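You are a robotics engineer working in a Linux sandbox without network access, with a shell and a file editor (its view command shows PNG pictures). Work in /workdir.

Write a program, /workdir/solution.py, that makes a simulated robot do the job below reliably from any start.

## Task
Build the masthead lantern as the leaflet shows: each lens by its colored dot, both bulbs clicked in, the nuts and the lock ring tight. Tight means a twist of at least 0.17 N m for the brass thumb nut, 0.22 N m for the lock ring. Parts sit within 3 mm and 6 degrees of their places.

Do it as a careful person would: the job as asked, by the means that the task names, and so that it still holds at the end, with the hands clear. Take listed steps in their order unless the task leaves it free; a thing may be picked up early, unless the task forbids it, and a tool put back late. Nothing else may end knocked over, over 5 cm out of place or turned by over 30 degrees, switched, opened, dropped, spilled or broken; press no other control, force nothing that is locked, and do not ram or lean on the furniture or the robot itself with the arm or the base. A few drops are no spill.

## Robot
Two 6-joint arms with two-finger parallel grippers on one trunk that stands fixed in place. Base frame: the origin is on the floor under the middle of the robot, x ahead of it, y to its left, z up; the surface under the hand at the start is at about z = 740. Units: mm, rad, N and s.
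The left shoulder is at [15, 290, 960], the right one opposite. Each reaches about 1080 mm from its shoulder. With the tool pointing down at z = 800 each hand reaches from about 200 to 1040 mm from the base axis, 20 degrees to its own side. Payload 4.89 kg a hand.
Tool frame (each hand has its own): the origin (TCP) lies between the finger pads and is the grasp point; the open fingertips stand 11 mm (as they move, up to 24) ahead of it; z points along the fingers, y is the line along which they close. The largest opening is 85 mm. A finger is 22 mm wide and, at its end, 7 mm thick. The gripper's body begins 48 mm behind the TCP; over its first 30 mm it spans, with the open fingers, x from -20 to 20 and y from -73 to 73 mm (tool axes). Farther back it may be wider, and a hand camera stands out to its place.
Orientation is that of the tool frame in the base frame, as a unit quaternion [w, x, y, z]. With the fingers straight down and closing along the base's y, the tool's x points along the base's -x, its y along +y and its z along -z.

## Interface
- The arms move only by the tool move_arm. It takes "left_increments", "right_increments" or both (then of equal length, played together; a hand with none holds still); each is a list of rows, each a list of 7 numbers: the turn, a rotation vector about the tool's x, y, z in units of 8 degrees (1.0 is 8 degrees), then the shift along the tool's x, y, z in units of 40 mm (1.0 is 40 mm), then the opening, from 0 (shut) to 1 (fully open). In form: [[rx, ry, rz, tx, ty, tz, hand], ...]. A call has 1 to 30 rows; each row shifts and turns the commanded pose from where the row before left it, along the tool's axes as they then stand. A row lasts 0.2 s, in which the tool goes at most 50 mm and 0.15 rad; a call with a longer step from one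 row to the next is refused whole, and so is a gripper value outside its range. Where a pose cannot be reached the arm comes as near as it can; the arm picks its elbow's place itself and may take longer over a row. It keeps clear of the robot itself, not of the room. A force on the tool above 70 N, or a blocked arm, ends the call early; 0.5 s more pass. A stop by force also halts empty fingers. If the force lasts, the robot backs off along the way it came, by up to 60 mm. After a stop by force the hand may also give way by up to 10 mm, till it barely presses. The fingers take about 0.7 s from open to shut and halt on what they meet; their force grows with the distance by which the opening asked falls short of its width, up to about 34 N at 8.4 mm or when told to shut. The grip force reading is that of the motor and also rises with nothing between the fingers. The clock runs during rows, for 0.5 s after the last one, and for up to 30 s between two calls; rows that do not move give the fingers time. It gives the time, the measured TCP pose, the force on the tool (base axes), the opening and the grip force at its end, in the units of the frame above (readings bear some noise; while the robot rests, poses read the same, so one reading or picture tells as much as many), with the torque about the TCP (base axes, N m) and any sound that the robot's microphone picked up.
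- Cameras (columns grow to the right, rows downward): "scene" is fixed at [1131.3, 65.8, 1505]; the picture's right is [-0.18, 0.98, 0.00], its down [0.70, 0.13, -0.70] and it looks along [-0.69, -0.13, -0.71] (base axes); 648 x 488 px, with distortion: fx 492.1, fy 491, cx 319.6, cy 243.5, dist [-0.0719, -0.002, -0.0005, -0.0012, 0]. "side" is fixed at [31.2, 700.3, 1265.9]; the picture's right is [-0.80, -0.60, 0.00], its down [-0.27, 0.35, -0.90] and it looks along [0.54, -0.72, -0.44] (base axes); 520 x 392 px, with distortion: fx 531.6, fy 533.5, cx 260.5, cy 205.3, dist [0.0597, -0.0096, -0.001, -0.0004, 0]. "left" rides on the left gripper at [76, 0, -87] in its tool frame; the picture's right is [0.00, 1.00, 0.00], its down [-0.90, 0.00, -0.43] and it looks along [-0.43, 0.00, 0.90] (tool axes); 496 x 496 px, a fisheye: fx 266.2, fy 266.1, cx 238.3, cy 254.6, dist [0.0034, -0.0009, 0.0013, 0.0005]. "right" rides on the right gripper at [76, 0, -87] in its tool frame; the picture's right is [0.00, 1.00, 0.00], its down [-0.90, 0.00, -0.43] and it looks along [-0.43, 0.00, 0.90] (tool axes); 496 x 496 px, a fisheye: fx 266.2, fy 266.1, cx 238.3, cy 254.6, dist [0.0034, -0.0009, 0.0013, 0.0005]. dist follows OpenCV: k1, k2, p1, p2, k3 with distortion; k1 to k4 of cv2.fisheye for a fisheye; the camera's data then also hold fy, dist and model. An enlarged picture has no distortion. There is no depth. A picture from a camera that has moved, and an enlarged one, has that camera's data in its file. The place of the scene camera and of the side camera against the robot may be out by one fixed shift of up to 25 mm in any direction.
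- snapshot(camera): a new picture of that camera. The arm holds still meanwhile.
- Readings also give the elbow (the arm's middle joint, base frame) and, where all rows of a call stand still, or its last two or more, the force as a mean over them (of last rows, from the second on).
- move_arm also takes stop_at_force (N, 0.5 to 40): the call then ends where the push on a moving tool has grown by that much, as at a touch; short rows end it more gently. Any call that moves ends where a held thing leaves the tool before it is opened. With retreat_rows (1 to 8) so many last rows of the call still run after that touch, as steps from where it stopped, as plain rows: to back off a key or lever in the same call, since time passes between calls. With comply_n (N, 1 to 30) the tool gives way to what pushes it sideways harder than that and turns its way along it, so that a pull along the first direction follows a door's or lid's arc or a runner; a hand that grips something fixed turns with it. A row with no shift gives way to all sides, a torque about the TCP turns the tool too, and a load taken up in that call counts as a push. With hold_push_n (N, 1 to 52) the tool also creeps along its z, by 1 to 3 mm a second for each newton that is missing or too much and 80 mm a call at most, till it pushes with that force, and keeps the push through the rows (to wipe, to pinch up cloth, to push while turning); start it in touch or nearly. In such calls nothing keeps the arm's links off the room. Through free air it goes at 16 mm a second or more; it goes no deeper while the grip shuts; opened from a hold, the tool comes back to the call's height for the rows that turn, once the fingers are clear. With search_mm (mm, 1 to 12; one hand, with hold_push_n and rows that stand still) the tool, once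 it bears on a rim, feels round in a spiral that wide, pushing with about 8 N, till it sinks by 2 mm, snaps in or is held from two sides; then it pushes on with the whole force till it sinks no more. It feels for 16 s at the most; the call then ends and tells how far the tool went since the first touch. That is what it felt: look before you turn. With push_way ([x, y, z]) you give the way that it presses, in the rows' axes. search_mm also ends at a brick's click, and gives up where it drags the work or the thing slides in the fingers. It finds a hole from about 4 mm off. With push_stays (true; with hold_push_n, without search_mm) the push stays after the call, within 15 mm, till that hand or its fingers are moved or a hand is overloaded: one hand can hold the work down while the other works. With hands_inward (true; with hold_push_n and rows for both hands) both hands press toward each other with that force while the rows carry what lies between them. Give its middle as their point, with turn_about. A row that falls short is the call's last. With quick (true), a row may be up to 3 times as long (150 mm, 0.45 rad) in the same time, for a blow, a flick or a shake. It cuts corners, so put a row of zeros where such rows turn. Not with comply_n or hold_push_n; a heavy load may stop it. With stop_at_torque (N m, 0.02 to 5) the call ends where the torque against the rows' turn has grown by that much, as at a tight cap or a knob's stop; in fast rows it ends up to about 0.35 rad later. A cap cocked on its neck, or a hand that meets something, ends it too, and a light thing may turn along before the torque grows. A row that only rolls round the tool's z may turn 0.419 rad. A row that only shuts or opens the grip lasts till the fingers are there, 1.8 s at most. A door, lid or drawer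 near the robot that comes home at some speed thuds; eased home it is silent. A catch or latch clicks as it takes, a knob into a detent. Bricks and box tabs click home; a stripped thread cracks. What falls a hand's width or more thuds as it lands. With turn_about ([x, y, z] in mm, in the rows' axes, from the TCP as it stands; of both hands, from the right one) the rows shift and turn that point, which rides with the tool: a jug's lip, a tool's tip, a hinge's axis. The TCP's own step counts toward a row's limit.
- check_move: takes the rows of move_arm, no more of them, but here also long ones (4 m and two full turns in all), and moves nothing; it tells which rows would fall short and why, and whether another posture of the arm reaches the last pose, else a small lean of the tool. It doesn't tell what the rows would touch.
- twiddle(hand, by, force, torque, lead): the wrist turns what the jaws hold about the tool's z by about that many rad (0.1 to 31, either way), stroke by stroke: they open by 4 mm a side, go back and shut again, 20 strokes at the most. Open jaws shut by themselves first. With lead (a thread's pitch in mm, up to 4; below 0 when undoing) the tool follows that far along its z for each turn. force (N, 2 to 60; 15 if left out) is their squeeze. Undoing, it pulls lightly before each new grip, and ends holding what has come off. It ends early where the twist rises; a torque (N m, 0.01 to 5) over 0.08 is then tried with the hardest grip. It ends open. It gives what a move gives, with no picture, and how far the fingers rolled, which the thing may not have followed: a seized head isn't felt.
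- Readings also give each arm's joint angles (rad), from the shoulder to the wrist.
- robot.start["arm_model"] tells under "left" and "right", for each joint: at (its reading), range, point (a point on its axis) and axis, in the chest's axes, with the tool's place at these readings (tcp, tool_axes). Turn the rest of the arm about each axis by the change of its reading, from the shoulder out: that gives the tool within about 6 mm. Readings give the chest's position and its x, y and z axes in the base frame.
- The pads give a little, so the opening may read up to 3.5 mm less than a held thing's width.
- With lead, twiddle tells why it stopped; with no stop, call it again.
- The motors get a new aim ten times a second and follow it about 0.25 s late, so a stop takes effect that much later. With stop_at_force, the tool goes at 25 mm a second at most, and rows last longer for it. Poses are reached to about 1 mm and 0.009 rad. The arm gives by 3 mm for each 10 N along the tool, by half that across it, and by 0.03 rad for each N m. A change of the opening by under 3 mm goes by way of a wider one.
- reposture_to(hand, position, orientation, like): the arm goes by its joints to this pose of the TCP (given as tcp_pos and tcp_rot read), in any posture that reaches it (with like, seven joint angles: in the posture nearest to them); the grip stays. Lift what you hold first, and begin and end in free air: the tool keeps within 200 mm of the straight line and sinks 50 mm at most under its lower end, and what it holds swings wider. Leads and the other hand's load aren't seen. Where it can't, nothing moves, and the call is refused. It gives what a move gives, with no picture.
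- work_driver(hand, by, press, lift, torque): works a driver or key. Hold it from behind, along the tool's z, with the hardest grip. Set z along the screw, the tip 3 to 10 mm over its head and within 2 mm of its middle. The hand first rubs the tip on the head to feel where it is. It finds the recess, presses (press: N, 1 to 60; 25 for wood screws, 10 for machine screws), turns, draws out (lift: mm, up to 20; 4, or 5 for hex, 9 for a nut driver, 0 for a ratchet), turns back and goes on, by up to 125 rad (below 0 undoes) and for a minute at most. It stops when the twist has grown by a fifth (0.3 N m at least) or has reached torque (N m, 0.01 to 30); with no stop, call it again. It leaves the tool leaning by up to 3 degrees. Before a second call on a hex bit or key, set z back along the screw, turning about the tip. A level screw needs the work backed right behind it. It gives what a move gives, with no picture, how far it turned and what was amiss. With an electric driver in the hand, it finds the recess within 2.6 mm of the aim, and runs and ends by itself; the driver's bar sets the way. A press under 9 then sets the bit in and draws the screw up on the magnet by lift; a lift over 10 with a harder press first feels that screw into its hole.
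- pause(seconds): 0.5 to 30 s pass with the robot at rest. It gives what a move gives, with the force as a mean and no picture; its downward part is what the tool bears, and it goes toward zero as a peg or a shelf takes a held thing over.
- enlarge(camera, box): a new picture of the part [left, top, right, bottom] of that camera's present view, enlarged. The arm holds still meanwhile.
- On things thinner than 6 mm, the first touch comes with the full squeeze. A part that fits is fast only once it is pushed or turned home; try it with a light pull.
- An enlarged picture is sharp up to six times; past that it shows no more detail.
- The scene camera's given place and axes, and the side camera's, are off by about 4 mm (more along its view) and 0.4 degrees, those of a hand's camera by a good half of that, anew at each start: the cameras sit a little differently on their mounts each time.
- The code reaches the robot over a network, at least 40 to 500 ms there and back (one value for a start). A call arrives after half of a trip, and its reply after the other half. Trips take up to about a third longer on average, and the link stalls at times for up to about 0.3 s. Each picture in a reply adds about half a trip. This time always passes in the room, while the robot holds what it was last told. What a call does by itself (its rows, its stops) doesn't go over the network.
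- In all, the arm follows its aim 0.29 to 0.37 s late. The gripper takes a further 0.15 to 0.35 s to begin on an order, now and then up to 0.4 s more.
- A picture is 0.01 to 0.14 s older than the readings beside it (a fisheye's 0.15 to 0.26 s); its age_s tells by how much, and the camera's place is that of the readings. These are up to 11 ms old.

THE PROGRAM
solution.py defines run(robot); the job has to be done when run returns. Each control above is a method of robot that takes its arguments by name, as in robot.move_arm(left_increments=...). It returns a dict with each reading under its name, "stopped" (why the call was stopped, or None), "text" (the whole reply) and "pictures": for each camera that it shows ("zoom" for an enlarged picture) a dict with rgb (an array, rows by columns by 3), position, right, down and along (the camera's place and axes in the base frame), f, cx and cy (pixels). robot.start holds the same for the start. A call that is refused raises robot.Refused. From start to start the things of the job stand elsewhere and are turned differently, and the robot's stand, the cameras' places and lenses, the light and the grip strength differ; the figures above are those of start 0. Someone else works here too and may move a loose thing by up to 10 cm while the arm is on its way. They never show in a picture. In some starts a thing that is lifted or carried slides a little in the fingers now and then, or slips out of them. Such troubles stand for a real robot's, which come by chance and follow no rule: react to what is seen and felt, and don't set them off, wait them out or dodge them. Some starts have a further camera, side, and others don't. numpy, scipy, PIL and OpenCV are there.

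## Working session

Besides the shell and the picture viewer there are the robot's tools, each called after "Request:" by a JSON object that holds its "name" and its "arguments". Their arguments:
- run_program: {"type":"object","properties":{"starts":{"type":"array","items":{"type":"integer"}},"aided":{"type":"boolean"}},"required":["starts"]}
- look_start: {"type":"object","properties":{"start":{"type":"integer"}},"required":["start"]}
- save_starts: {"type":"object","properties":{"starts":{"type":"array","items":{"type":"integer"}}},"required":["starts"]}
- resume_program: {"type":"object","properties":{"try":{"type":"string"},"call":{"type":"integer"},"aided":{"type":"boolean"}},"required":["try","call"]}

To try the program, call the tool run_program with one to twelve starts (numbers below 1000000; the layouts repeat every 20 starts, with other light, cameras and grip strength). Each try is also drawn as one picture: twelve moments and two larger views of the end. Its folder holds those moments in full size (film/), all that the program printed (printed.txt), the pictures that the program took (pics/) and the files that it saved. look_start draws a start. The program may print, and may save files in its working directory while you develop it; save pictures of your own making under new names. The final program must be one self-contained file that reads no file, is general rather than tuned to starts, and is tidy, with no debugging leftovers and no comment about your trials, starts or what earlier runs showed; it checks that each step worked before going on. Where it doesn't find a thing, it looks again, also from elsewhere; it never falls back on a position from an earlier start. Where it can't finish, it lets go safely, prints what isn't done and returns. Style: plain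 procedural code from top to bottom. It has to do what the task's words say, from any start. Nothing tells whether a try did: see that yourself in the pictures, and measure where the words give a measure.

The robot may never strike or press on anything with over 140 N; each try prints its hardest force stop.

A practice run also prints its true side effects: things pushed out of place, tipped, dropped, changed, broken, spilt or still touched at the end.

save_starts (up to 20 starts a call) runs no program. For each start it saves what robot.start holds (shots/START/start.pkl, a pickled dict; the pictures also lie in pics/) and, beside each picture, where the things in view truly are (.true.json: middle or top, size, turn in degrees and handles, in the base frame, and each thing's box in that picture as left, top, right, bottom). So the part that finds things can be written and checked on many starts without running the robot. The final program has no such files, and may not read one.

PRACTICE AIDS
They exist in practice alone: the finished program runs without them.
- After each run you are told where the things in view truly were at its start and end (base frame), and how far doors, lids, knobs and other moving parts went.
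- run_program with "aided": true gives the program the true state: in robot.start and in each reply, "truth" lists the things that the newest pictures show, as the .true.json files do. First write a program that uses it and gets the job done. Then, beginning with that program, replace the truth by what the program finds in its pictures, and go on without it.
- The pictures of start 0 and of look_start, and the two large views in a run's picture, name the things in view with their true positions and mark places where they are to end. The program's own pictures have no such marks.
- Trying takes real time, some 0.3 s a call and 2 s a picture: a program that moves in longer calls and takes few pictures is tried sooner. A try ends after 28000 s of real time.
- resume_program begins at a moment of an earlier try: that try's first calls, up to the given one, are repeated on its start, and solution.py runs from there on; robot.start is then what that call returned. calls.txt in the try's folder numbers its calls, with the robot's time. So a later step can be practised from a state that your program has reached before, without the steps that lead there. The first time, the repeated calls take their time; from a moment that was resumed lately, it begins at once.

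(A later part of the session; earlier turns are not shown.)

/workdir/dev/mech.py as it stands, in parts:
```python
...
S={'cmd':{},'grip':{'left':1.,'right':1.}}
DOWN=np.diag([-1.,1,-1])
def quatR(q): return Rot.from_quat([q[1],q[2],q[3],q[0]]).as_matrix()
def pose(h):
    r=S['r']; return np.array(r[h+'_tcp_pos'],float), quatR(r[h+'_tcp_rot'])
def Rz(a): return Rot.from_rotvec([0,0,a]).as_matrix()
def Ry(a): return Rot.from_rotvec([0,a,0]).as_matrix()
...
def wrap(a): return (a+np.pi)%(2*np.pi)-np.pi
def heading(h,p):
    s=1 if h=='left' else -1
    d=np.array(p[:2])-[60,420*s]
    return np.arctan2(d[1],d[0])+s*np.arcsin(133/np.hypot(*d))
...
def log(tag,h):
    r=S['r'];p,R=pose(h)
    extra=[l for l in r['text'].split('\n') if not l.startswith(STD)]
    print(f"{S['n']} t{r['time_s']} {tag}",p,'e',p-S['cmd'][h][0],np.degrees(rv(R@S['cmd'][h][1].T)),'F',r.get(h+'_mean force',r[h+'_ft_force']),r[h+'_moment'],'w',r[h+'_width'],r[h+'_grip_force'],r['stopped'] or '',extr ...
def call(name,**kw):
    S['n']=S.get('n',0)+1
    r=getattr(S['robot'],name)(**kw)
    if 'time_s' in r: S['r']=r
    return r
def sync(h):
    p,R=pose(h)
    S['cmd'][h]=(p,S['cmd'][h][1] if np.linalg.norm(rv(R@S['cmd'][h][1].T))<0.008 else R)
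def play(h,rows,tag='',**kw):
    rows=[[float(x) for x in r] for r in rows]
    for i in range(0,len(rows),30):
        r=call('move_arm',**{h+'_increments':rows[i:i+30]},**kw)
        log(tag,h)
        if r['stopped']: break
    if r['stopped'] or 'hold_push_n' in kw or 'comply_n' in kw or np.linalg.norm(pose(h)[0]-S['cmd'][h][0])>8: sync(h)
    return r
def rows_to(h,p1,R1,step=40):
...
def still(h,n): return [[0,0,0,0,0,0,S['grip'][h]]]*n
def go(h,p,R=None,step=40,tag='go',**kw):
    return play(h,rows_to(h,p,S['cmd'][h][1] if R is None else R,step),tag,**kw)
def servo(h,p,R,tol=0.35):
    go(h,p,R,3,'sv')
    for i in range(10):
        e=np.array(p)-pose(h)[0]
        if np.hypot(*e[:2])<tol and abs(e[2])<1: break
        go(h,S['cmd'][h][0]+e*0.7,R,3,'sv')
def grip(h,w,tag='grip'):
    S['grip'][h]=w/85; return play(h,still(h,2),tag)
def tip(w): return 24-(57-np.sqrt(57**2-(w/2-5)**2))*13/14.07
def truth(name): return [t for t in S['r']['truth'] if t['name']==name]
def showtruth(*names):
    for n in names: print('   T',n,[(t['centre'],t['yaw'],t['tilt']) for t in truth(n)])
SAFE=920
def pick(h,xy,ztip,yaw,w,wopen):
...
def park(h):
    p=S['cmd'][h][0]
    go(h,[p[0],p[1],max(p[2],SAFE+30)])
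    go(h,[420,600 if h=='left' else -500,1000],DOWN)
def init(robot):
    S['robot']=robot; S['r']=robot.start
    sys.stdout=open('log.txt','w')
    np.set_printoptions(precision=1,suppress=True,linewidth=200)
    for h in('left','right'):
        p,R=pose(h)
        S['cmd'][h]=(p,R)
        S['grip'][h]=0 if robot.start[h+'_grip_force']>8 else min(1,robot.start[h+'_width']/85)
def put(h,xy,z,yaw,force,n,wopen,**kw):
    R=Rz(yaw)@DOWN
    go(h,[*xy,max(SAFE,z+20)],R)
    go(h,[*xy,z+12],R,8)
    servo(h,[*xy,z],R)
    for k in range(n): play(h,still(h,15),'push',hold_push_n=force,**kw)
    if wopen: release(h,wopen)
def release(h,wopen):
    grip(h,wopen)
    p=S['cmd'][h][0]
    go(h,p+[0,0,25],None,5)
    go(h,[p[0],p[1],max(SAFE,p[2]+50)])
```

```bash
cd /workdir && sed -n '20,36p;147,170p' runs/009*/log.txt | cut -c1-80; cat dev/mech.py > solution.py; cat >> solution.py <<'E'
def run(robot):
    init(robot)
    B=np.array([543.6,50.1]);a=np.radians(113.1)
    U=lambda t:np.array([np.cos(t),np.sin(t)])
    h='right'
    for k,(t,ang) in enumerate(zip(truth('brass thumb nut'),(0,112.5,-112.5))):
        pick(h,t['centre'][:2],743,0,24,42)
        s=a+np.radians(ang)
        put(h,B+60.4*U(s),740+77.5+3+3+tip(24),0,4,1,0)
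        showtruth('brass thumb nut')
        if k==0:
            for i in range(4):
                r=call('twiddle',hand=h,by=15,lead=1,force=20,torque=0.22);log('twiddle',h);sync(h)
                showtruth('brass thumb nut','lantern base')
                if i==0: print(r.keys())
                if r['stopped']: break
        if k==1:
            for i in range(12):
                if i: grip(h,0)
                lim=S['r']["right joints allow a turn about the tool's z of"];print(lim)
                n=int((lim[0]-0.1)/0.4)
                r=play(h,[[0,0,0.4/np.radians(8),0,0,0,0]]*n,'turn',hold_push_n=3,stop_at_torque=0.2)
                showtruth('brass thumb nut','lantern base')
                grip(h,32)
                if r['stopped']: break
                lim=S['r']["right joints allow a turn about the tool's z of"]
                n=int((-lim[1]-0.1)/0.4)
                play(h,[[0,0,-0.4/np.radians(8),0,0,0,32/85]]*n,'back');sync(h)
        if k==2:
            for i in range(4):
                r=call('twiddle',hand=h,by=31,lead=2,force=20,torque=0.3);log('twiddle',h);sync(h)
                showtruth('brass thumb nut','lantern base')
                if r['stopped']: break
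        release(h,34)
    t=truth('slim bulb')[0]
    pick(h,t['centre'][:2],761,0,16,36)
    put(h,B,802.5+45+3+21+tip(16),0,6,1,0)
    release(h,28);showtruth('slim bulb')
    t=truth('seal ring')[0]
    pick(h,t['centre'][:2],741.5,0,48,62)
    put(h,B,802.5+45+3+1.5+tip(48),0,6,1,58);showtruth('seal ring')
    t=truth('lens dome')[0]
    pick(h,t['centre'][:2],758,0,42,60)
    go(h,[*B,950])
    put(h,B,802.5+45+3+18+tip(42),0,6,1,56);showtruth('lens dome')
    t=truth('lock ring')[0]
    pick(h,t['centre'][:2],745,0,58,76)
    put(h,B,802.5+29.5+8+39+3+5+tip(58),0,5,2,0);showtruth('lock ring')
    for i in range(4):
        r=call('twiddle',hand=h,by=15,lead=2,force=20,torque=0.3);log('twiddle',h);sync(h)
        showtruth('lock ring','lantern base')
        if r['stopped']: break
    release(h,72)
    park(h)
E
```

```text
20 t49.6 go [ 480.1 -277.   917.5] e [-0.9  1.  -2.5] [ 0.2 -0.3 -0.1] F [0.8, -
21 t52.5 go [ 481.4 -278.4  820.1] e [ 0.4 -0.4 -1.7] [ 0.   0.  -0.1] F [0.2, 0
22 t56.2 go [ 481.  -278.7  779.4] e [ 0.  -0.7 -2.4] [ 0.   0.  -0.1] F [-0.2, 
23 t57.4 sv [ 481.  -278.7  779.5] e [ 0.  -0.7 -2.3] [ 0.   0.  -0.1] F [-0.02,
24 t58.5 sv [ 481.4 -277.5  781.3] e [ 0.4  0.  -2.2] [ 0.  -0.1  0. ] F [-0.1, 
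25 t59.6 sv [ 481.4 -277.5  781.2] e [ 0.7  0.4 -2.6] [ 0.   0.  -0.1] F [-0.2, 
26 t60.8 sv [ 480.5 -278.   782.4] e [ 0.1  0.2 -1.9] [ 0.  -0.1 -0.1] F [0.5, 0
27 t61.9 sv [ 481.2 -277.7  781.1] e [ 0.4  0.5 -2.8] [ 0.   0.  -0.1] F [0.0, 1
28 t63.6 grip [ 481.2 -277.7  781.2] e [ 0.4  0.5 -2.7] [ 0.   0.  -0.1] F [0.22
29 t66.0 go [ 481.8 -278.9  917.8] e [ 0.8 -0.9 -2.2] [ 0.   0.  -0.1] F [0.1, 1
30 t68.7 go [543.3  51.2 917.5] e [-0.3  1.1 -2.5] [ 0.  -0.1 -0.1] F [-0.4, 0.5
31 t72.0 go [543.5  50.  827.6] e [-0.1 -0.1 -2.7] [ 0.   0.  -0.1] F [-0.4, 0.5
32 t73.8 sv [544.2  49.6 815.8] e [ 0.6 -0.5 -2.5] [ 0.  -0.1 -0.1] F [0.5, 0.1,
33 t75.0 sv [543.3  50.5 817.1] e [ 0.1  0.  -3. ] [ 0.   0.  -0.1] F [0.1, 0.4,
34 t76.1 sv [544.3  50.8 818. ] e [ 0.9  0.6 -3. ] [ 0.   0.  -0.1] F [1.3, 0.2,
35 t77.2 sv [543.9  49.5 819. ] e [ 1.  -0.2 -2.2] [ 0.   0.  -0.1] F [0.5, -0.4
36 t78.3 sv [543.6  50.3 819. ] e [ 0.9  0.2 -1.7] [ 0.   0.  -0.1] F [0.3, 0.5,
136 t305.5 go [483.1 326.1 917.8] e [ 0.7 -0.6 -2.2] [0.1 0.1 0. ] F [0.2, -0.2,
137 t308.6 go [571.2  95.4 916.9] e [-1.9  0.1 -3.1] [-0.1 -0.1 -0.1] F [-0.2, -
138 t311.9 go [573.9  95.5 823.8] e [ 0.8  0.2 -2.2] [-0.1 -0.1 -0.2] F [0.8, 0.
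139 t313.7 sv [572.6  96.  812. ] e [-0.5  0.7 -2. ] [-0.1 -0.1 -0.2] F [-0.1, -
140 t314.8 sv [572.7  96.  813. ] e [-0.8  1.2 -2.4] [-0.1 -0.1 -0.2] F [-0.3, -
141 t315.9 sv [573.9  95.4 813.8] e [ 0.1  1.1 -2.3] [-0.1 -0.1 -0.2] F [-0.3, -
142 t317.1 sv [574.   95.4 813.9] e [ 0.7  1.1 -2.3] [-0.1 -0.1 -0.2] F [1.0, -0
143 t318.3 sv [573.1  94.8 813.9] e [ 0.4  0.6 -2.4] [-0.1 -0.1 -0.2] F [-0.2, -
144 t319.5 sv [573.1  94.9 813.9] e [ 0.4  0.3 -2.5] [-0.1 -0.1 -0.2] F [-0.1, 0
145 t320.6 sv [572.8  95.8 814.8] e [ 0.1  0.9 -1.7] [-0.1 -0.1 -0.2] F [0.2, 0.
146 t321.8 sv [573.5  94.8 814.5] e [ 0.6  0.3 -1.4] [-0.1 -0.1 -0.2] F [-0.1, 0
147 t322.9 sv [573.   95.6 813.2] e [ 0.3  0.7 -2.3] [-0.1 -0.1 -0.2] F [0.2, -0
148 t326.8 push [573.   95.4 803.4] e [  0.3   0.5 -12.1] [-0.1  0.  -0.2] F [-0
149 t328.9 grip [572.9  95.4 803.4] e [-0.1  0.   0. ] [-0.1 -0.1 -0.2] F [0.01,
150 t330.9 go [572.6  95.5 826.1] e [-0.4  0.1 -2.3] [-0.1 -0.1 -0.2] F [0.5, 0.
151 t332.6 go [575.3  94.8 918. ] e [ 2.3 -0.6 -2. ] [-0.1 -0.1 -0.2] F [0.1, -0
   T green lens [([568.0, 88.0, 778.0], 57.0, 0)]
   T lantern base [([544.0, 50.0, 779.0], -157.0, 0)]
152 t334.7 go [390.  211.7 916.7] e [ 0.3 -1.1 -3.3] [-0.1 -0.1  0.3] F [-0.3, -
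153 t337.6 go [388.7 213.3 827. ] e [-1.   0.5 -2.9] [0.  0.3 0.3] F [-0.2, -0.1
154 t341.3 go [389.9 213.4 787.2] e [ 0.2  0.6 -2.7] [0.  0.3 0.3] F [0.6, 0.1, 
155 t342.5 sv [389.8 213.3 787.2] e [ 0.1  0.5 -2.7] [0.  0.3 0.3] F [-0.02, -0.
156 t343.6 sv [390.2 212.7 789.3] e [ 0.6  0.3 -2.6] [0.  0.3 0.3] F [0.2, 0.3, 
157 t344.7 sv [389.3 212.2 789. ] e [ 0.1 -0.3 -3.3] [0.  0.3 0.3] F [0.3, -0.8,
```

Request:
{"name": "resume_program", "arguments": {"try": "009_start20", "call": 197, "aided": true}}

```text
start 20: the program ran to its end; ended at 928 s after 184 calls; force stops 0; side effects: none; picture: runs/010_start20/film.png
truly, at the start (base frame, mm): lantern base middle [544.0, 50.0, 779.0], turned -157.0 degrees; light screen middle [541.0, -196.0, 778.0], turned 93.0 degrees; light screen middle [453.0, -112.0, 764.0], turned 86.0 degrees; light screen middle [633.0, -398.0, 764.0], turned -27.0 degrees; red lens middle [519.0, 232.0, 764.0], turned -40.0 degrees; green lens middle [475.0, 331.0, 764.0], turned -30.0 degrees; white lens middle [400.0, 220.0, 764.0], turned -145.0 degrees; lantern deck middle [667.0, 307.0, 763.0], turned -122.0 degrees; seal ring middle [679.0, -121.0, 744.0], turned -118.0 degrees; lens dome middle [626.0, -223.0, 760.0], turned -101.0 degrees; wide bulb middle [481.0, -278.0, 758.0], turned -8.0 degrees; slim bulb middle [385.0, -392.0, 759.0], turned 91.0 degrees; brass thumb nut middle [367.0, -98.0, 748.0], turned 107.0 degrees; brass thumb nut middle [404.0, -150.0, 748.0], turned -15.0 degrees; brass thumb nut middle [422.0, -305.0, 748.0], turned 76.0 degrees; lock ring middle [635.0, -316.0, 752.0], turned -149.0 degrees
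truly, at the end (base frame, mm): lantern base middle [543.0, 48.0, 779.0], turned -159.0 degrees; light screen middle [528.0, 87.0, 778.0], turned 112.0 degrees; light screen middle [513.0, 19.0, 778.0], turned -137.0 degrees; light screen middle [584.0, 47.0, 778.0], turned -1.0 degrees; red lens middle [498.0, 57.0, 778.0], turned 168.0 degrees; green lens middle [568.0, 85.0, 778.0], turned 55.0 degrees; white lens middle [558.0, 9.0, 778.0], turned -69.0 degrees; lantern deck middle [543.0, 49.0, 825.0], turned -159.0 degrees; seal ring middle [543.0, 49.0, 836.0], turned -126.0 degrees; lens dome middle [543.0, 49.0, 860.0], turned -122.0 degrees; wide bulb middle [542.0, 48.0, 778.0], turned -11.0 degrees; slim bulb middle [543.0, 49.0, 852.0], turned 90.0 degrees; brass thumb nut middle [452.0, -128.0, 748.0], turned 104.0 degrees; brass thumb nut middle [499.0, 7.0, 816.0], turned -44.0 degrees; brass thumb nut middle [581.0, 24.0, 816.0], turned -101.0 degrees; lock ring middle [543.0, 49.0, 836.0], turned 76.0 degrees
```

```bash
cd /workdir; grep -v -E ' (go|sv) \[.*[0-9] +$' runs/010*/log.txt | cut -c1-560
```

```text
5 t438.4 grip [367.2 -98.  766. ] e [ 0.2  0.  -0.6] [ 0.  -0.2  0. ] F [0.07, -0.17, 0.04] [0.0, -0.02, -0.01] w 0.0 21.5  
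20 t462.7 push [520.2 106.2 841.4] e [ 0.2  0.4 -5.6] [ 0.  -0.2  0. ] F [-0.6, -0.62, 3.34] [-0.02, -0.01, 0.0] w 0.0 19.2  
   T brass thumb nut [([452.0, -128.0, 748.0], 104.0, 0), ([404.0, -150.0, 748.0], -15.0, 0), ([422.0, -305.0, 748.0], 76.0, 0)]
21 t465.1 twiddle [519.2 105.5 841.3] e [-1.  -0.7 -0.1] [ 0.  -0.2  0. ] F [-0.03, -0.18, 0.61] [0.01, 0.03, -0.01] w 0.0 22.4 the jaws are shut, and hold nothing ['fingers rolled: 0.0', 'strokes: 0', 'stopped: the jaws are shut, and hold nothing']
   T brass thumb nut [([452.0, -128.0, 748.0], 104.0, 0), ([404.0, -150.0, 748.0], -15.0, 0), ([422.0, -305.0, 748.0], 76.0, 0)]
   T lantern base [([544.0, 50.0, 779.0], -157.0, 0)]
dict_keys(['stopped', 'text', 'time_s', 'left_tcp_pos', 'left_tcp_rot', 'left_ft_force', 'left_mean force', 'left_moment', 'left_width', 'left_grip_force', 'left_joint angles', 'left_elbow', 'right_tcp_pos', 'right_tcp_rot', 'right_ft_force', 'right_mean force', 'right_moment', 'right_width', 'right_grip_force', 'right_joint angles', 'right_elbow', 'chest position', 'chest axes', 'fingers rolled', 'strokes', 'truth', 'pictures'])
22 t467.1 grip [519.2 105.5 841.3] e [0. 0. 0.] [ 0.  -0.2  0. ] F [-0.09, -0.16, 0.17] [0.03, -0.05, 0.01] w 34.1 0.3  
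30 t483.8 grip [ 403.8 -150.2  766.8] e [ 0.4  0.1 -0.2] [ 0.  -0.2  0. ] F [0.1, 0.16, 0.17] [0.01, -0.03, 0.0] w 23.3 28.7  
43 t505.3 push [501.7   7.1 841.4] e [ 1.1  0.5 -5.6] [ 0.  -0.2  0. ] F [-0.67, -0.39, 2.4] [-0.05, -0.01, -0.01] w 23.3 28.7  
   T brass thumb nut [([452.0, -128.0, 748.0], 104.0, 0), ([502.0, 7.0, 822.0], -15.0, 0), ([422.0, -305.0, 748.0], 76.0, 0)]
[2.443, -3.491]
44 t507.6 turn [501.7   7.1 841. ] e [ 0.   0.  -0.4] [   0.1   -0.1 -114.6] F [-0.6, -0.3, 0.2] [0.01, 0.02, -0.03] w 23.3 28.7  
   T brass thumb nut [([452.0, -128.0, 748.0], 104.0, 0), ([502.0, 7.0, 822.0], -129.0, 0), ([422.0, -305.0, 748.0], 76.0, 0)]
   T lantern base [([543.0, 50.0, 779.0], -157.0, 0)]
45 t509.3 grip [501.4   7.  840.1] e [-0.3 -0.1 -0.9] [0. 0. 0.] F [0.18, 0.09, 0.33] [-0.01, 0.0, 0.01] w 32.5 0.0  
46 t512.8 back [501.1   6.8 840. ] e [-0.6 -0.3 -1. ] [  0.3   0.1 -61.7] F [-0.7, -0.1, 0.1] [0.01, 0.01, 0.04] w 32.5 0.0  
47 t514.8 grip [501.    6.9 840.2] e [-0.1  0.1  0.2] [ 0.   0.  -0.1] F [-0.06, 0.1, 0.14] [0.03, 0.0, 0.01] w 23.2 29.2  
[5.585, -0.349]
48 t518.7 turn [501.2   6.3 839.3] e [ 0.1 -0.5 -0.7] [-0.3  0.  61.7] F [-1.0, 0.4, 3.6] [-0.03, -0.01, 0.01] w 23.2 29.1  
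   T brass thumb nut [([452.0, -128.0, 748.0], 104.0, 0), ([502.0, 7.0, 821.0], -68.0, 0), ([422.0, -305.0, 748.0], 76.0, 0)]
   T lantern base [([543.0, 50.0, 779.0], -157.0, 0)]
49 t520.4 grip [501.6   6.3 838.3] e [ 0.4  0.  -1. ] [-0.   0.   0.2] F [-0.04, 0.14, 1.1] [0.0, -0.02, -0.03] w 32.4 0.1  
50 t524.1 back [500.8   5.9 838.6] e [-0.4 -0.4 -0.7] [  0.3  -0.  -61.8] F [-0.3, 0.1, 0.3] [0.0, 0.02, 0.02] w 32.4 0.1  
51 t526.1 grip [500.6   6.4 838.7] e [-0.2  0.5  0.1] [ 0.   0.  -0.1] F [-0.25, 0.29, 0.06] [0.04, 0.0, 0.04] w 23.3 28.3  
[5.585, -0.349]
52 t530.0 turn [501.2   5.9 837.9] e [ 0.4  0.  -0.7] [-0.5 -0.2 61.7] F [0.7, -3.2, 2.5] [-0.03, 0.1, 0.02] w 23.3 29.3  
   T brass thumb nut [([452.0, -128.0, 748.0], 104.0, 0), ([502.0, 7.0, 820.0], -7.0, 0), ([422.0, -305.0, 748.0], 76.0, 0)]
   T lantern base [([543.0, 50.0, 779.0], -157.0, 0)]
53 t531.8 grip [500.7   6.7 836.7] e [-0.5  0.8 -1.2] [-0.   0.   0.4] F [0.01, -0.74, 0.81] [0.01, 0.01, -0.01] w 32.8 0.0  
54 t535.3 back [500.5   6.6 836.5] e [-0.7  0.7 -1.4] [  0.6   0.1 -61.6] F [0.1, -0.1, -0.5] [-0.01, 0.0, 0.03] w 32.8 0.1  
55 t537.2 grip [500.5   6.5 836.7] e [ 0.  -0.1  0.2] [ 0.   0.  -0.1] F [-0.05, -0.36, 0.38] [-0.01, -0.03, 0.02] w 23.5 28.9  
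[5.585, -0.349]
56 t541.1 turn [501.    5.7 836.1] e [ 0.5 -0.9 -0.4] [-0.5  0.1 61.7] F [0.1, -3.1, 4.0] [0.03, 0.03, 0.04] w 22.9 28.8  
   T brass thumb nut [([452.0, -128.0, 748.0], 104.0, 0), ([501.0, 7.0, 819.0], 54.0, 0), ([422.0, -305.0, 748.0], 76.0, 0)]
   T lantern base [([543.0, 50.0, 779.0], -157.0, 0)]
57 t542.9 grip [500.2   6.6 835.1] e [-0.8  0.9 -1. ] [0. 0. 0.] F [0.2, -0.91, 0.92] [-0.04, -0.01, 0.01] w 32.2 0.1  
58 t546.4 back [500.2   6.4 834.8] e [-0.8  0.7 -1.3] [  0.3   0.1 -61.9] F [-0.2, -0.1, 0.3] [0.0, -0.06, 0.01] w 32.2 0.0  
59 t548.1 grip [500.2   6.5 835. ] e [0.  0.1 0.2] [ 0.1 -0.1 -0. ] F [-0.33, 0.04, 0.21] [0.03, 0.0, 0.04] w 23.5 28.5  
[5.585, -0.349]
60 t552.0 turn [501.    5.8 833.8] e [ 0.8 -0.6 -1. ] [-0.3 -0.2 61.6] F [1.1, -1.4, 3.3] [-0.03, -0.03, 0.05] w 23.1 28.8  
   T brass thumb nut [([452.0, -128.0, 748.0], 104.0, 0), ([501.0, 6.0, 819.0], 114.0, 0), ([422.0, -305.0, 748.0], 76.0, 0)]
   T lantern base [([543.0, 50.0, 779.0], -157.0, 0)]
61 t553.8 grip [500.3   6.5 832.7] e [-0.7  0.7 -1.1] [-0.  -0.2  0.5] F [0.35, -0.63, 0.79] [-0.01, 0.01, -0.01] w 32.6 0.1  
62 t557.3 back [499.6   6.1 832.5] e [-1.4  0.3 -1.3] [  0.3  -0.2 -61.3] F [0.5, 0.3, 0.2] [-0.01, 0.05, -0.01] w 32.6 0.0  
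63 t559.0 grip [499.7   6.3 832.5] e [0.1 0.2 0. ] [0. 0. 0.] F [-0.05, 0.63, 0.0] [0.0, 0.02, 0.04] w 23.6 28.8  
[5.585, -0.349]
64 t562.9 turn [500.3   5.1 832.2] e [ 0.7 -1.  -0.3] [-0.2  0.4 61.8] F [0.7, -2.3, 3.0] [0.05, 0.06, 0.1] w 23.2 28.4  
   T brass thumb nut [([452.0, -128.0, 748.0], 104.0, 0), ([501.0, 6.0, 818.0], 172.0, 0), ([422.0, -305.0, 748.0], 76.0, 0)]
   T lantern base [([543.0, 49.0, 779.0], -157.0, 0)]
65 t565.0 grip [500.3   5.1 832.2] e [0. 0. 0.] [ 0.   0.2 -0.3] F [-0.07, -0.11, 0.0] [-0.03, 0.01, -0.03] w 32.0 0.0  
66 t568.5 back [499.7   5.9 831.6] e [-0.6  0.8 -0.6] [  0.3  -0.2 -62.1] F [1.3, 0.7, 3.1] [0.09, 0.04, -0.04] w 32.4 0.3  
67 t570.5 grip [499.7   5.8 832.3] e [ 0.  -0.1  0.7] [0.1 0.  0.1] F [0.48, 0.15, 2.97] [0.07, 0.0, 0.04] w 23.4 29.1  
[5.585, -0.349]
68 t575.9 turn [499.7   5.3 832.4] e [ 0.  -0.6  0.8] [-0.3  0.2 62.2] F [1.0, -3.0, 3.1] [-0.04, 0.02, 0.04] w 23.4 28.9  
   T brass thumb nut [([452.0, -128.0, 748.0], 104.0, 0), ([500.0, 6.0, 817.0], -128.0, 0), ([422.0, -305.0, 748.0], 76.0, 0)]
   T lantern base [([543.0, 48.0, 779.0], -158.0, 0)]
69 t578.0 grip [499.7   5.2 832.4] e [ 0.  -0.1  0. ] [-0.  -0.  -0.1] F [0.34, 0.03, 0.29] [-0.01, -0.04, -0.04] w 31.9 0.1  
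70 t581.5 back [499.7   5.8 831.7] e [ 0.   0.5 -0.7] [  0.5  -0.2 -62. ] F [1.8, 0.4, 3.0] [0.01, -0.08, -0.01] w 32.6 0.5  
71 t583.7 grip [500.    5.8 832.4] e [0.3 0.  0.7] [-0.2  0.2 -0. ] F [0.44, -0.37, 5.23] [-0.03, 0.03, 0.01] w 23.2 28.8  
[5.585, -0.349]
72 t589.4 turn [500.1   5.6 832.3] e [ 0.4 -0.2  0.6] [-0.4  0.1 88.2] F [3.1, 0.6, -2.3] [0.04, 0.0, -0.13] w 23.2 28.8 stopped in row 13 (right hand): the torque grew by the amount asked; the commanded pose is now the measured one ['stopped in row 13 (right hand): the torque grew by the amount asked; the commanded pose is now the measured one']
   T brass thumb nut [([452.0, -128.0, 748.0], 104.0, 0), ([500.0, 6.0, 816.0], -43.0, 0), ([422.0, -305.0, 748.0], 76.0, 0)]
   T lantern base [([543.0, 48.0, 779.0], -158.0, 0)]
73 t591.1 grip [500.1   5.6 832.3] e [0. 0. 0.] [0. 0. 1.] F [0.26, 0.01, 0.09] [0.02, 0.0, -0.03] w 32.1 0.0  
74 t593.2 grip [500.1   5.6 832.3] e [0. 0. 0.] [0. 0. 1.] F [0.09, -0.03, -0.14] [0.01, 0.01, -0.01] w 34.5 0.1  
84 t613.2 grip [ 422.2 -304.5  766.2] e [ 5.6 -0.8 -0.2] [ 0.  -0.2  1.1] F [0.05, 0.0, -0.02] [-0.02, 0.0, 0.0] w 23.3 28.3  
90 t628.1 push [604.2  51.2 843.5] e [-0.6  2.1 -3.8] [ 0.  -0.2  1.1] F [-0.98, -0.49, 3.14] [-0.03, 0.03, -0.01] w 23.3 28.7  
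   T brass thumb nut [([452.0, -128.0, 748.0], 104.0, 0), ([500.0, 6.0, 816.0], -43.0, 0), ([604.0, 51.0, 825.0], 76.0, 0)]
91 t649.1 twiddle [604.3  50.6 841.7] e [ 0.1 -0.6 -1.8] [-0.2  0.3 59.8] F [-0.07, -0.08, 0.26] [0.0, -0.04, 0.04] w 0.0 24.0 the grip shut on nothing ['fingers rolled: 2.094', 'strokes: 2', 'stopped: the grip shut on nothing']
   T brass thumb nut [([452.0, -128.0, 748.0], 104.0, 0), ([500.0, 6.0, 816.0], -43.0, 0), ([581.0, 24.0, 816.0], -100.0, 0)]
   T lantern base [([543.0, 48.0, 779.0], -158.0, 0)]
92 t651.1 grip [604.3  50.6 841.7] e [0. 0. 0.] [0. 0. 0.] F [-0.02, 0.02, -0.03] [-0.02, 0.0, 0.01] w 34.0 0.0  
100 t668.8 grip [ 385.3 -391.8  784.2] e [-0.5  0.5 -0.5] [ 0.  -0.1 -0.1] F [-0.06, 0.28, -0.09] [-0.01, 0.0, -0.02] w 16.0 28.6  
108 t684.9 push [543.6  49.5 889. ] e [ 0.1 -1.4 -7. ] [-0.3 -0.1 -0.1] F [-0.8, -2.56, 4.81] [-0.17, 0.05, 0.01] w 16.0 29.0  
109 t687.2 grip [543.6  49.4 888.9] e [ 0.  -0.1 -0.1] [-0.3 -0.1 -0.1] F [-0.11, -0.17, -0.06] [-0.01, -0.01, 0.0] w 28.2 0.1  
   T slim bulb [([543.0, 49.0, 852.0], 92.0, 0)]
119 t706.5 grip [ 678.6 -121.1  762.3] e [-0.3  0.1 -3.4] [ 0.1  0.1 -0.1] F [0.0, -0.1, -0.08] [-0.01, -0.02, -0.03] w 47.2 28.2  
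132 t727.9 push [543.6  49.7 867.2] e [-0.4  0.  -9.3] [ 0.   0.2 -0.1] F [-0.61, -1.37, 4.84] [-0.09, 0.1, 0.0] w 47.2 28.8  
133 t730.0 grip [543.4  49.6 867.1] e [-0.2 -0.1 -0.1] [ 0.1  0.1 -0.1] F [0.08, -0.16, -0.03] [-0.01, -0.01, 0.01] w 58.6 0.0  
   T seal ring [([543.0, 49.0, 841.0], -119.0, 9)]
143 t749.6 grip [ 626.1 -223.2  779.6] e [-0.5  0.5 -4.2] [-0.1 -0.1 -0.1] F [-0.02, 0.02, 0.05] [-0.01, -0.01, 0.02] w 41.2 29.1  
159 t774.0 push [543.1  49.5 879.9] e [ -0.1   0.3 -12.3] [-0.1 -0.2 -0.1] F [0.98, -2.82, 3.85] [-0.06, 0.02, 0.04] w 41.2 28.6  
160 t776.1 grip [543.1  49.4 879.9] e [ 0.  -0.1  0. ] [-0.1 -0.1 -0.1] F [0.05, -0.2, 0.21] [-0.01, 0.0, -0.02] w 56.5 0.2  
   T lens dome [([543.0, 49.0, 860.0], -101.0, 0)]
170 t796.4 grip [ 635.2 -316.4  764.1] e [-0.4  0.3 -3.6] [-0.1 -0.1 -0.1] F [0.06, -0.24, 0.01] [0.0, -0.01, 0.0] w 57.0 28.4  
176 t809.8 push [543.5  50.2 875.8] e [ -0.2   0.1 -33. ] [-0.1 -0.1 -0.1] F [0.11, -0.13, -0.37] [-0.03, 0.0, -0.02] w 57.0 28.0  
177 t813.7 push [543.8  49.9 862.4] e [  0.3  -0.3 -13.4] [-0.2 -0.1 -0.1] F [-0.28, -0.55, 2.57] [-0.16, 0.04, 0.01] w 57.0 28.6  
   T lock ring [([543.0, 50.0, 850.0], -149.0, 1)]
178 t877.6 twiddle [543.8  48.9 857.3] e [ 0.  -1.  -5.1] [ 0.7 -0.1 41. ] F [0.05, -0.07, 0.15] [0.01, 0.02, 0.02] w 71.4 0.1  ['fingers rolled: 14.992', 'strokes: 7']
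   T lock ring [([543.0, 49.0, 838.0], 74.0, 0)]
   T lantern base [([543.0, 48.0, 779.0], -158.0, 0)]
179 t917.2 twiddle [543.1  48.4 855.7] e [-0.7 -0.5 -1.6] [-0.1  0.1  2. ] F [-0.07, -0.16, 0.06] [0.01, 0.01, 0.02] w 71.4 0.0 the twist at the wrist rose to the torque asked for ['fingers rolled: 5.952', 'strokes: 5', 'stopped: the twist at the wrist rose to the torque asked for']
   T lock ring [([543.0, 49.0, 836.0], 76.0, 0)]
   T lantern base [([543.0, 48.0, 779.0], -159.0, 0)]
180 t919.4 grip [543.1  48.4 855.7] e [0. 0. 0.] [0. 0. 0.] F [-0.04, 0.0, -0.16] [-0.01, 0.01, -0.01] w 72.9 0.0  
```

```bash
cd /workdir
cat > dev/collect.py <<'E'
def project(pic,P):
    P=np.atleast_2d(np.array(P,float))-pic['position']
    x,y,z=P@pic['right'],P@pic['down'],P@pic['along']
    r=np.hypot(x,y); th=np.arctan2(r,z); k=pic['dist']
    d=th*(1+k[0]*th**2+k[1]*th**4+k[2]*th**6+k[3]*th**8)/np.maximum(r,1e-9)
    return np.stack([x*d*pic['f']+pic['cx'],y*d*pic['fy']+pic['cy']],-1)
def camnow(h):
    p0=S['robot'].start['pictures'][h]
    t0=np.array(S['robot'].start[h+'_tcp_pos']);R0=quatR(S['robot'].start[h+'_tcp_rot'])
    t,R=pose(h); M=R@R0.T
    c=dict(p0); c['position']=t+M@(p0['position']-t0)
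    for k in('right','down','along'): c[k]=M@p0[k]
    return c
META=[]
def zoom(h,P,rad,tag,**info):
    c=camnow(h); P=np.array(P,float)
    u=project(c,P)[0]; r=c['f']*np.arctan(rad/np.linalg.norm(P-c['position']))
    box=[int(max(0,u[0]-r)),int(max(0,u[1]-r)),int(min(496,u[0]+r)),int(min(496,u[1]+r))]
    r=call('enlarge',camera=h,box=box)
    META.append(dict(n=S['n'],h=h,tag=tag,tcp=pose(h),w=S['r'][h+'_width'],truth=r['truth'],**info))
    pickle.dump(META,open('meta.pkl','wb'))
def goS(h,p,R,step=40): return play(h,rows_to(h,p,R,step)+still(h,2),'go')
U=lambda t:np.array([np.cos(t),np.sin(t)])
def T(i): return S['r']['truth'][i]
_log=log
def log(tag,h):
    _log(tag,h)
    tr=S['r']['truth'];old=S.get('old')
    if old and len(old)==len(tr):
        for i,(a,b) in enumerate(zip(old,tr)):
            if i!=S.get('held') and (np.linalg.norm(np.subtract(a['centre'],b['centre']))>2.5 or abs(a['tilt']-b['tilt'])>3): print('   MOVED',a['name'],a['centre'],a['yaw'],'->',b['centre'],b['yaw'],b['tilt'],'hand',S.get('oldp'),pose(h)[0])
    if S.get('held') is not None:
        p,R=pose(h);t=T(S['held']);rel=R.T@(t['centre']-p)
        if 'rel' in S and (np.linalg.norm(rel-S['rel'][0])>1.8 or abs(t['tilt']-S['rel'][1])>1): print('   SLIP',tag,t['name'],S['rel'],rel,t['tilt'],t['centre'],'hand',S.get('oldp'),p,'w',S['r'][h+'_width'])
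        S['rel']=(rel,t['tilt'])
    else: S.pop('rel',None)
    S['old']=tr;S['oldp']=pose(h)[0]
def base():
    t=truth('lantern base')[0];return np.array(t['centre'][:2]),np.radians(t['yaw']-90)
def use(h):
    if S.get('hand') not in(None,h): park(S['hand'])
    S['hand']=h
#        ztip w open entry seat force
SPEC={'wide bulb':(18,19,40,33.5,21,8),'light screen':(26,3,25,77.5,14,5),'red lens':(26,6,25,21,14,5),'green lens':(26,6,25,21,14,5),'white lens':(26,6,25,21,14,5),'lantern deck':(9,48,70,77.5,62.3,6),
'brass thumb nut':(3,24,42,77.5,74.5,4),'slim bulb':(21,16,36,107.3,93.5,12),'seal ring':(1.5,48,62,107.3,92,7),'lens dome':(18,42,60,107.3,100,6),'lock ring':(5,58,76,139,88,5)}
def graspof(i,ang,h):
    t=T(i);n=t['name'];c=np.array(t['centre'][:2]);d=np.radians(t['yaw']);B,a=base();s=a+np.radians(ang)
    if n=='light screen': return c-4*U(d),d+np.pi,B+38.4*U(s),s+np.pi
    if n.endswith('lens'):
        mid=c+((31 if 'white' in n else 23)/2-2.9)*U(d)
        f=min((1,-1),key=lambda f:max(abs(wrap(d+f*np.pi/2-heading(h,mid))),abs(wrap(s+f*np.pi/2-heading(h,B)))))
        return mid,d+f*np.pi/2,B+54*U(s),s+f*np.pi/2
    if n=='lantern deck':
        y=wrap(d-np.pi/2-a)/2;return c,y,B,-y
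    others=[np.array(o['centre'][:2]) for j,o in enumerate(S['r']['truth']) if j!=i]
    y=max(np.radians([0,30,-30,60,-60,90]),key=lambda y:min(70,min(np.linalg.norm(c+sg*35*U(y+np.pi/2)-o) for o in others for sg in(1,-1))))
    return c,y,B+(60.4*U(s) if 'nut' in n else 0),0
def part(i,ang):
    n=T(i)['name'];ztip,w,wo,entry,seat,force=SPEC[n]
    for attempt in range(4):
        h='left' if T(i)['centre'][1]>base()[0][1]+20 else 'right';use(h)
        xy,yaw,_,_=graspof(i,ang,h);z=T(i)['foot_top_z'][0]+ztip+tip(w);R=Rz(yaw)@DOWN
        S['grip'][h]=wo/85
        print('PART',n,attempt,h)
        go(h,[*xy,SAFE],R)
        goS(h,[*xy,T(i)['foot_top_z'][1]+55],R,15)
        zoom(h,T(i)['centre'],max(T(i)['size'])/2+30,'pick',i=i)
        if T(i)['tilt']>10 or T(i)['foot_top_z'][0]>757:
            go(h,[*xy,SAFE],R);print('  LYING',n);return
        xy2,yaw2,_,_=graspof(i,ang,h)
        if np.linalg.norm(xy2-xy)>2: go(h,[*xy,SAFE],R);continue
        go(h,[*xy,z+2],R,5,stop_at_force=8)
        servo(h,[*xy,z],R,0.8)
        grip(h,0)
        if abs(S['r'][h+'_width']-w)>2:
            grip(h,wo);go(h,[*xy,SAFE],R);continue
        S['held']=i
        go(h,[*xy,z+15],R,5);go(h,[*xy,z+60],R,15)
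        top=max(SAFE,740+entry+ztip+tip(w)+40) if entry<100 else 945
        go(h,[*xy,top],R,20)
        S['r']['truth'][i]['yaw']=S['robot'].start['truth'][i]['yaw']
        B,a=base();s=a+np.radians(ang)
        yaw2={'light screen':s+np.pi,'lantern deck':yaw+a-(np.radians(META[-1]['truth'][i]['yaw'])-np.pi/2)}.get(n,0)
        if n.endswith('lens'): yaw2=s+yaw-np.radians(META[-1]['truth'][i]['yaw'])
        R=Rz(yaw2)@DOWN
        goS(h,[*(B+95*U(yaw2)),950],R)
        zoom(h,[*(B+35*U(yaw2)),790],140,'high',i=i)
        if S['r'][h+'_width']<w-2.5: S['held']=None;print('  DROPPED');continue
        _,_,xy,_=graspof(i,ang,h)
        z=740+entry+3+ztip+tip(w)
        go(h,[*xy,top],R)
        zh=z+(43 if n.endswith('lens') else 25 if n in('seal ring','lens dome') else 0)
        goS(h,[*xy,zh+4],R,6)
        zoom(h,[*((B+xy)/2),zh-60],105,'hover',i=i)
        if S['r'][h+'_width']<w-2.5: S['held']=None;print('  DROPPED');go(h,[*xy,top],R);continue
        servo(h,[*xy,z],R,0.45)
        for k in range(4):
            z0=pose(h)[0][2]
            r=play(h,still(h,25 if k==0 and entry-seat>40 else 10),'push',hold_push_n=force)
            if r[h+'_ft_force'][2]>force*.6: break
        ok=pose(h)[0][2]-ztip-tip(w)-740<seat+2
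        if not ok:
            play(h,still(h,10),'search',hold_push_n=force,search_mm=3)
            ok=pose(h)[0][2]-ztip-tip(w)-740<seat+2
        print('  SEAT',n,ok,round(pose(h)[0][2]-ztip-tip(w)-740,1),T(i)['centre'],T(i)['tilt'])
        S['held']=None
        if 'nut' in n or 'lock' in n:
            for k in range(3):
                r=call('twiddle',hand=h,by=31,lead=1 if 'nut' in n else 2,force=15,torque=0.25 if 'nut' in n else 0.3);log('twiddle',h);sync(h)
                print('  T',T(i)['centre'],T(i)['yaw'],T(0)['centre'],T(0)['yaw'])
                if r['stopped']: break
        grip(h,w+11)
        p=S['cmd'][h][0];go(h,p+[0,0,30],None,6)
        goS(h,[p[0],p[1],950],None if 0 else S['cmd'][h][1])
        zoom(h,[*B,790],90,'check',i=i)
        return
def run(robot):
    init(robot)
    B,a=base()
    for h,sg in(('left',1),('right',-1)):
        use('right' if h=='left' else 'left');use(h)
        for x,y in[(420,420),(700,420),(700,140),(420,140)]:
            goS(h,[x+76,130+sg*y,1070],DOWN);zoom(h,[x,130+sg*y,740],210,'survey')
        for yaw,tilt,hgt in[(0,0,300),(0,-25,220),(0,25,220),(120,0,200),(-120,0,200),(0,0,200)]:
            R=Rz(np.radians(yaw))@DOWN@Ry(np.radians(tilt));al=R@[-.26,0,.966]
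            goS(h,np.r_[B,761]-al*hgt/-al[2]-R@[76,0,-87],R);zoom(h,[*B,770],85,'calib')
    idx=lambda n:[i for i,t in enumerate(S['r']['truth']) if t['name']==n]
    A=(0,112.5,-112.5)
    seq=[(idx('wide bulb')[0],0),*zip(idx('light screen'),A),(idx('red lens')[0],56.25),(idx('green lens')[0],-56.25),(idx('white lens')[0],180),(idx('lantern deck')[0],0),*zip(idx('brass thumb nut'),A)]+[(idx(n)[0],0) for n in('slim bulb','seal ring','lens dome','lock ring')]
    for i,ang in seq: part(i,ang)
    park(S['hand'])
E
cat dev/mech.py dev/collect.py > solution.py; python3 -c "import solution"
```

```text
(no output)
```

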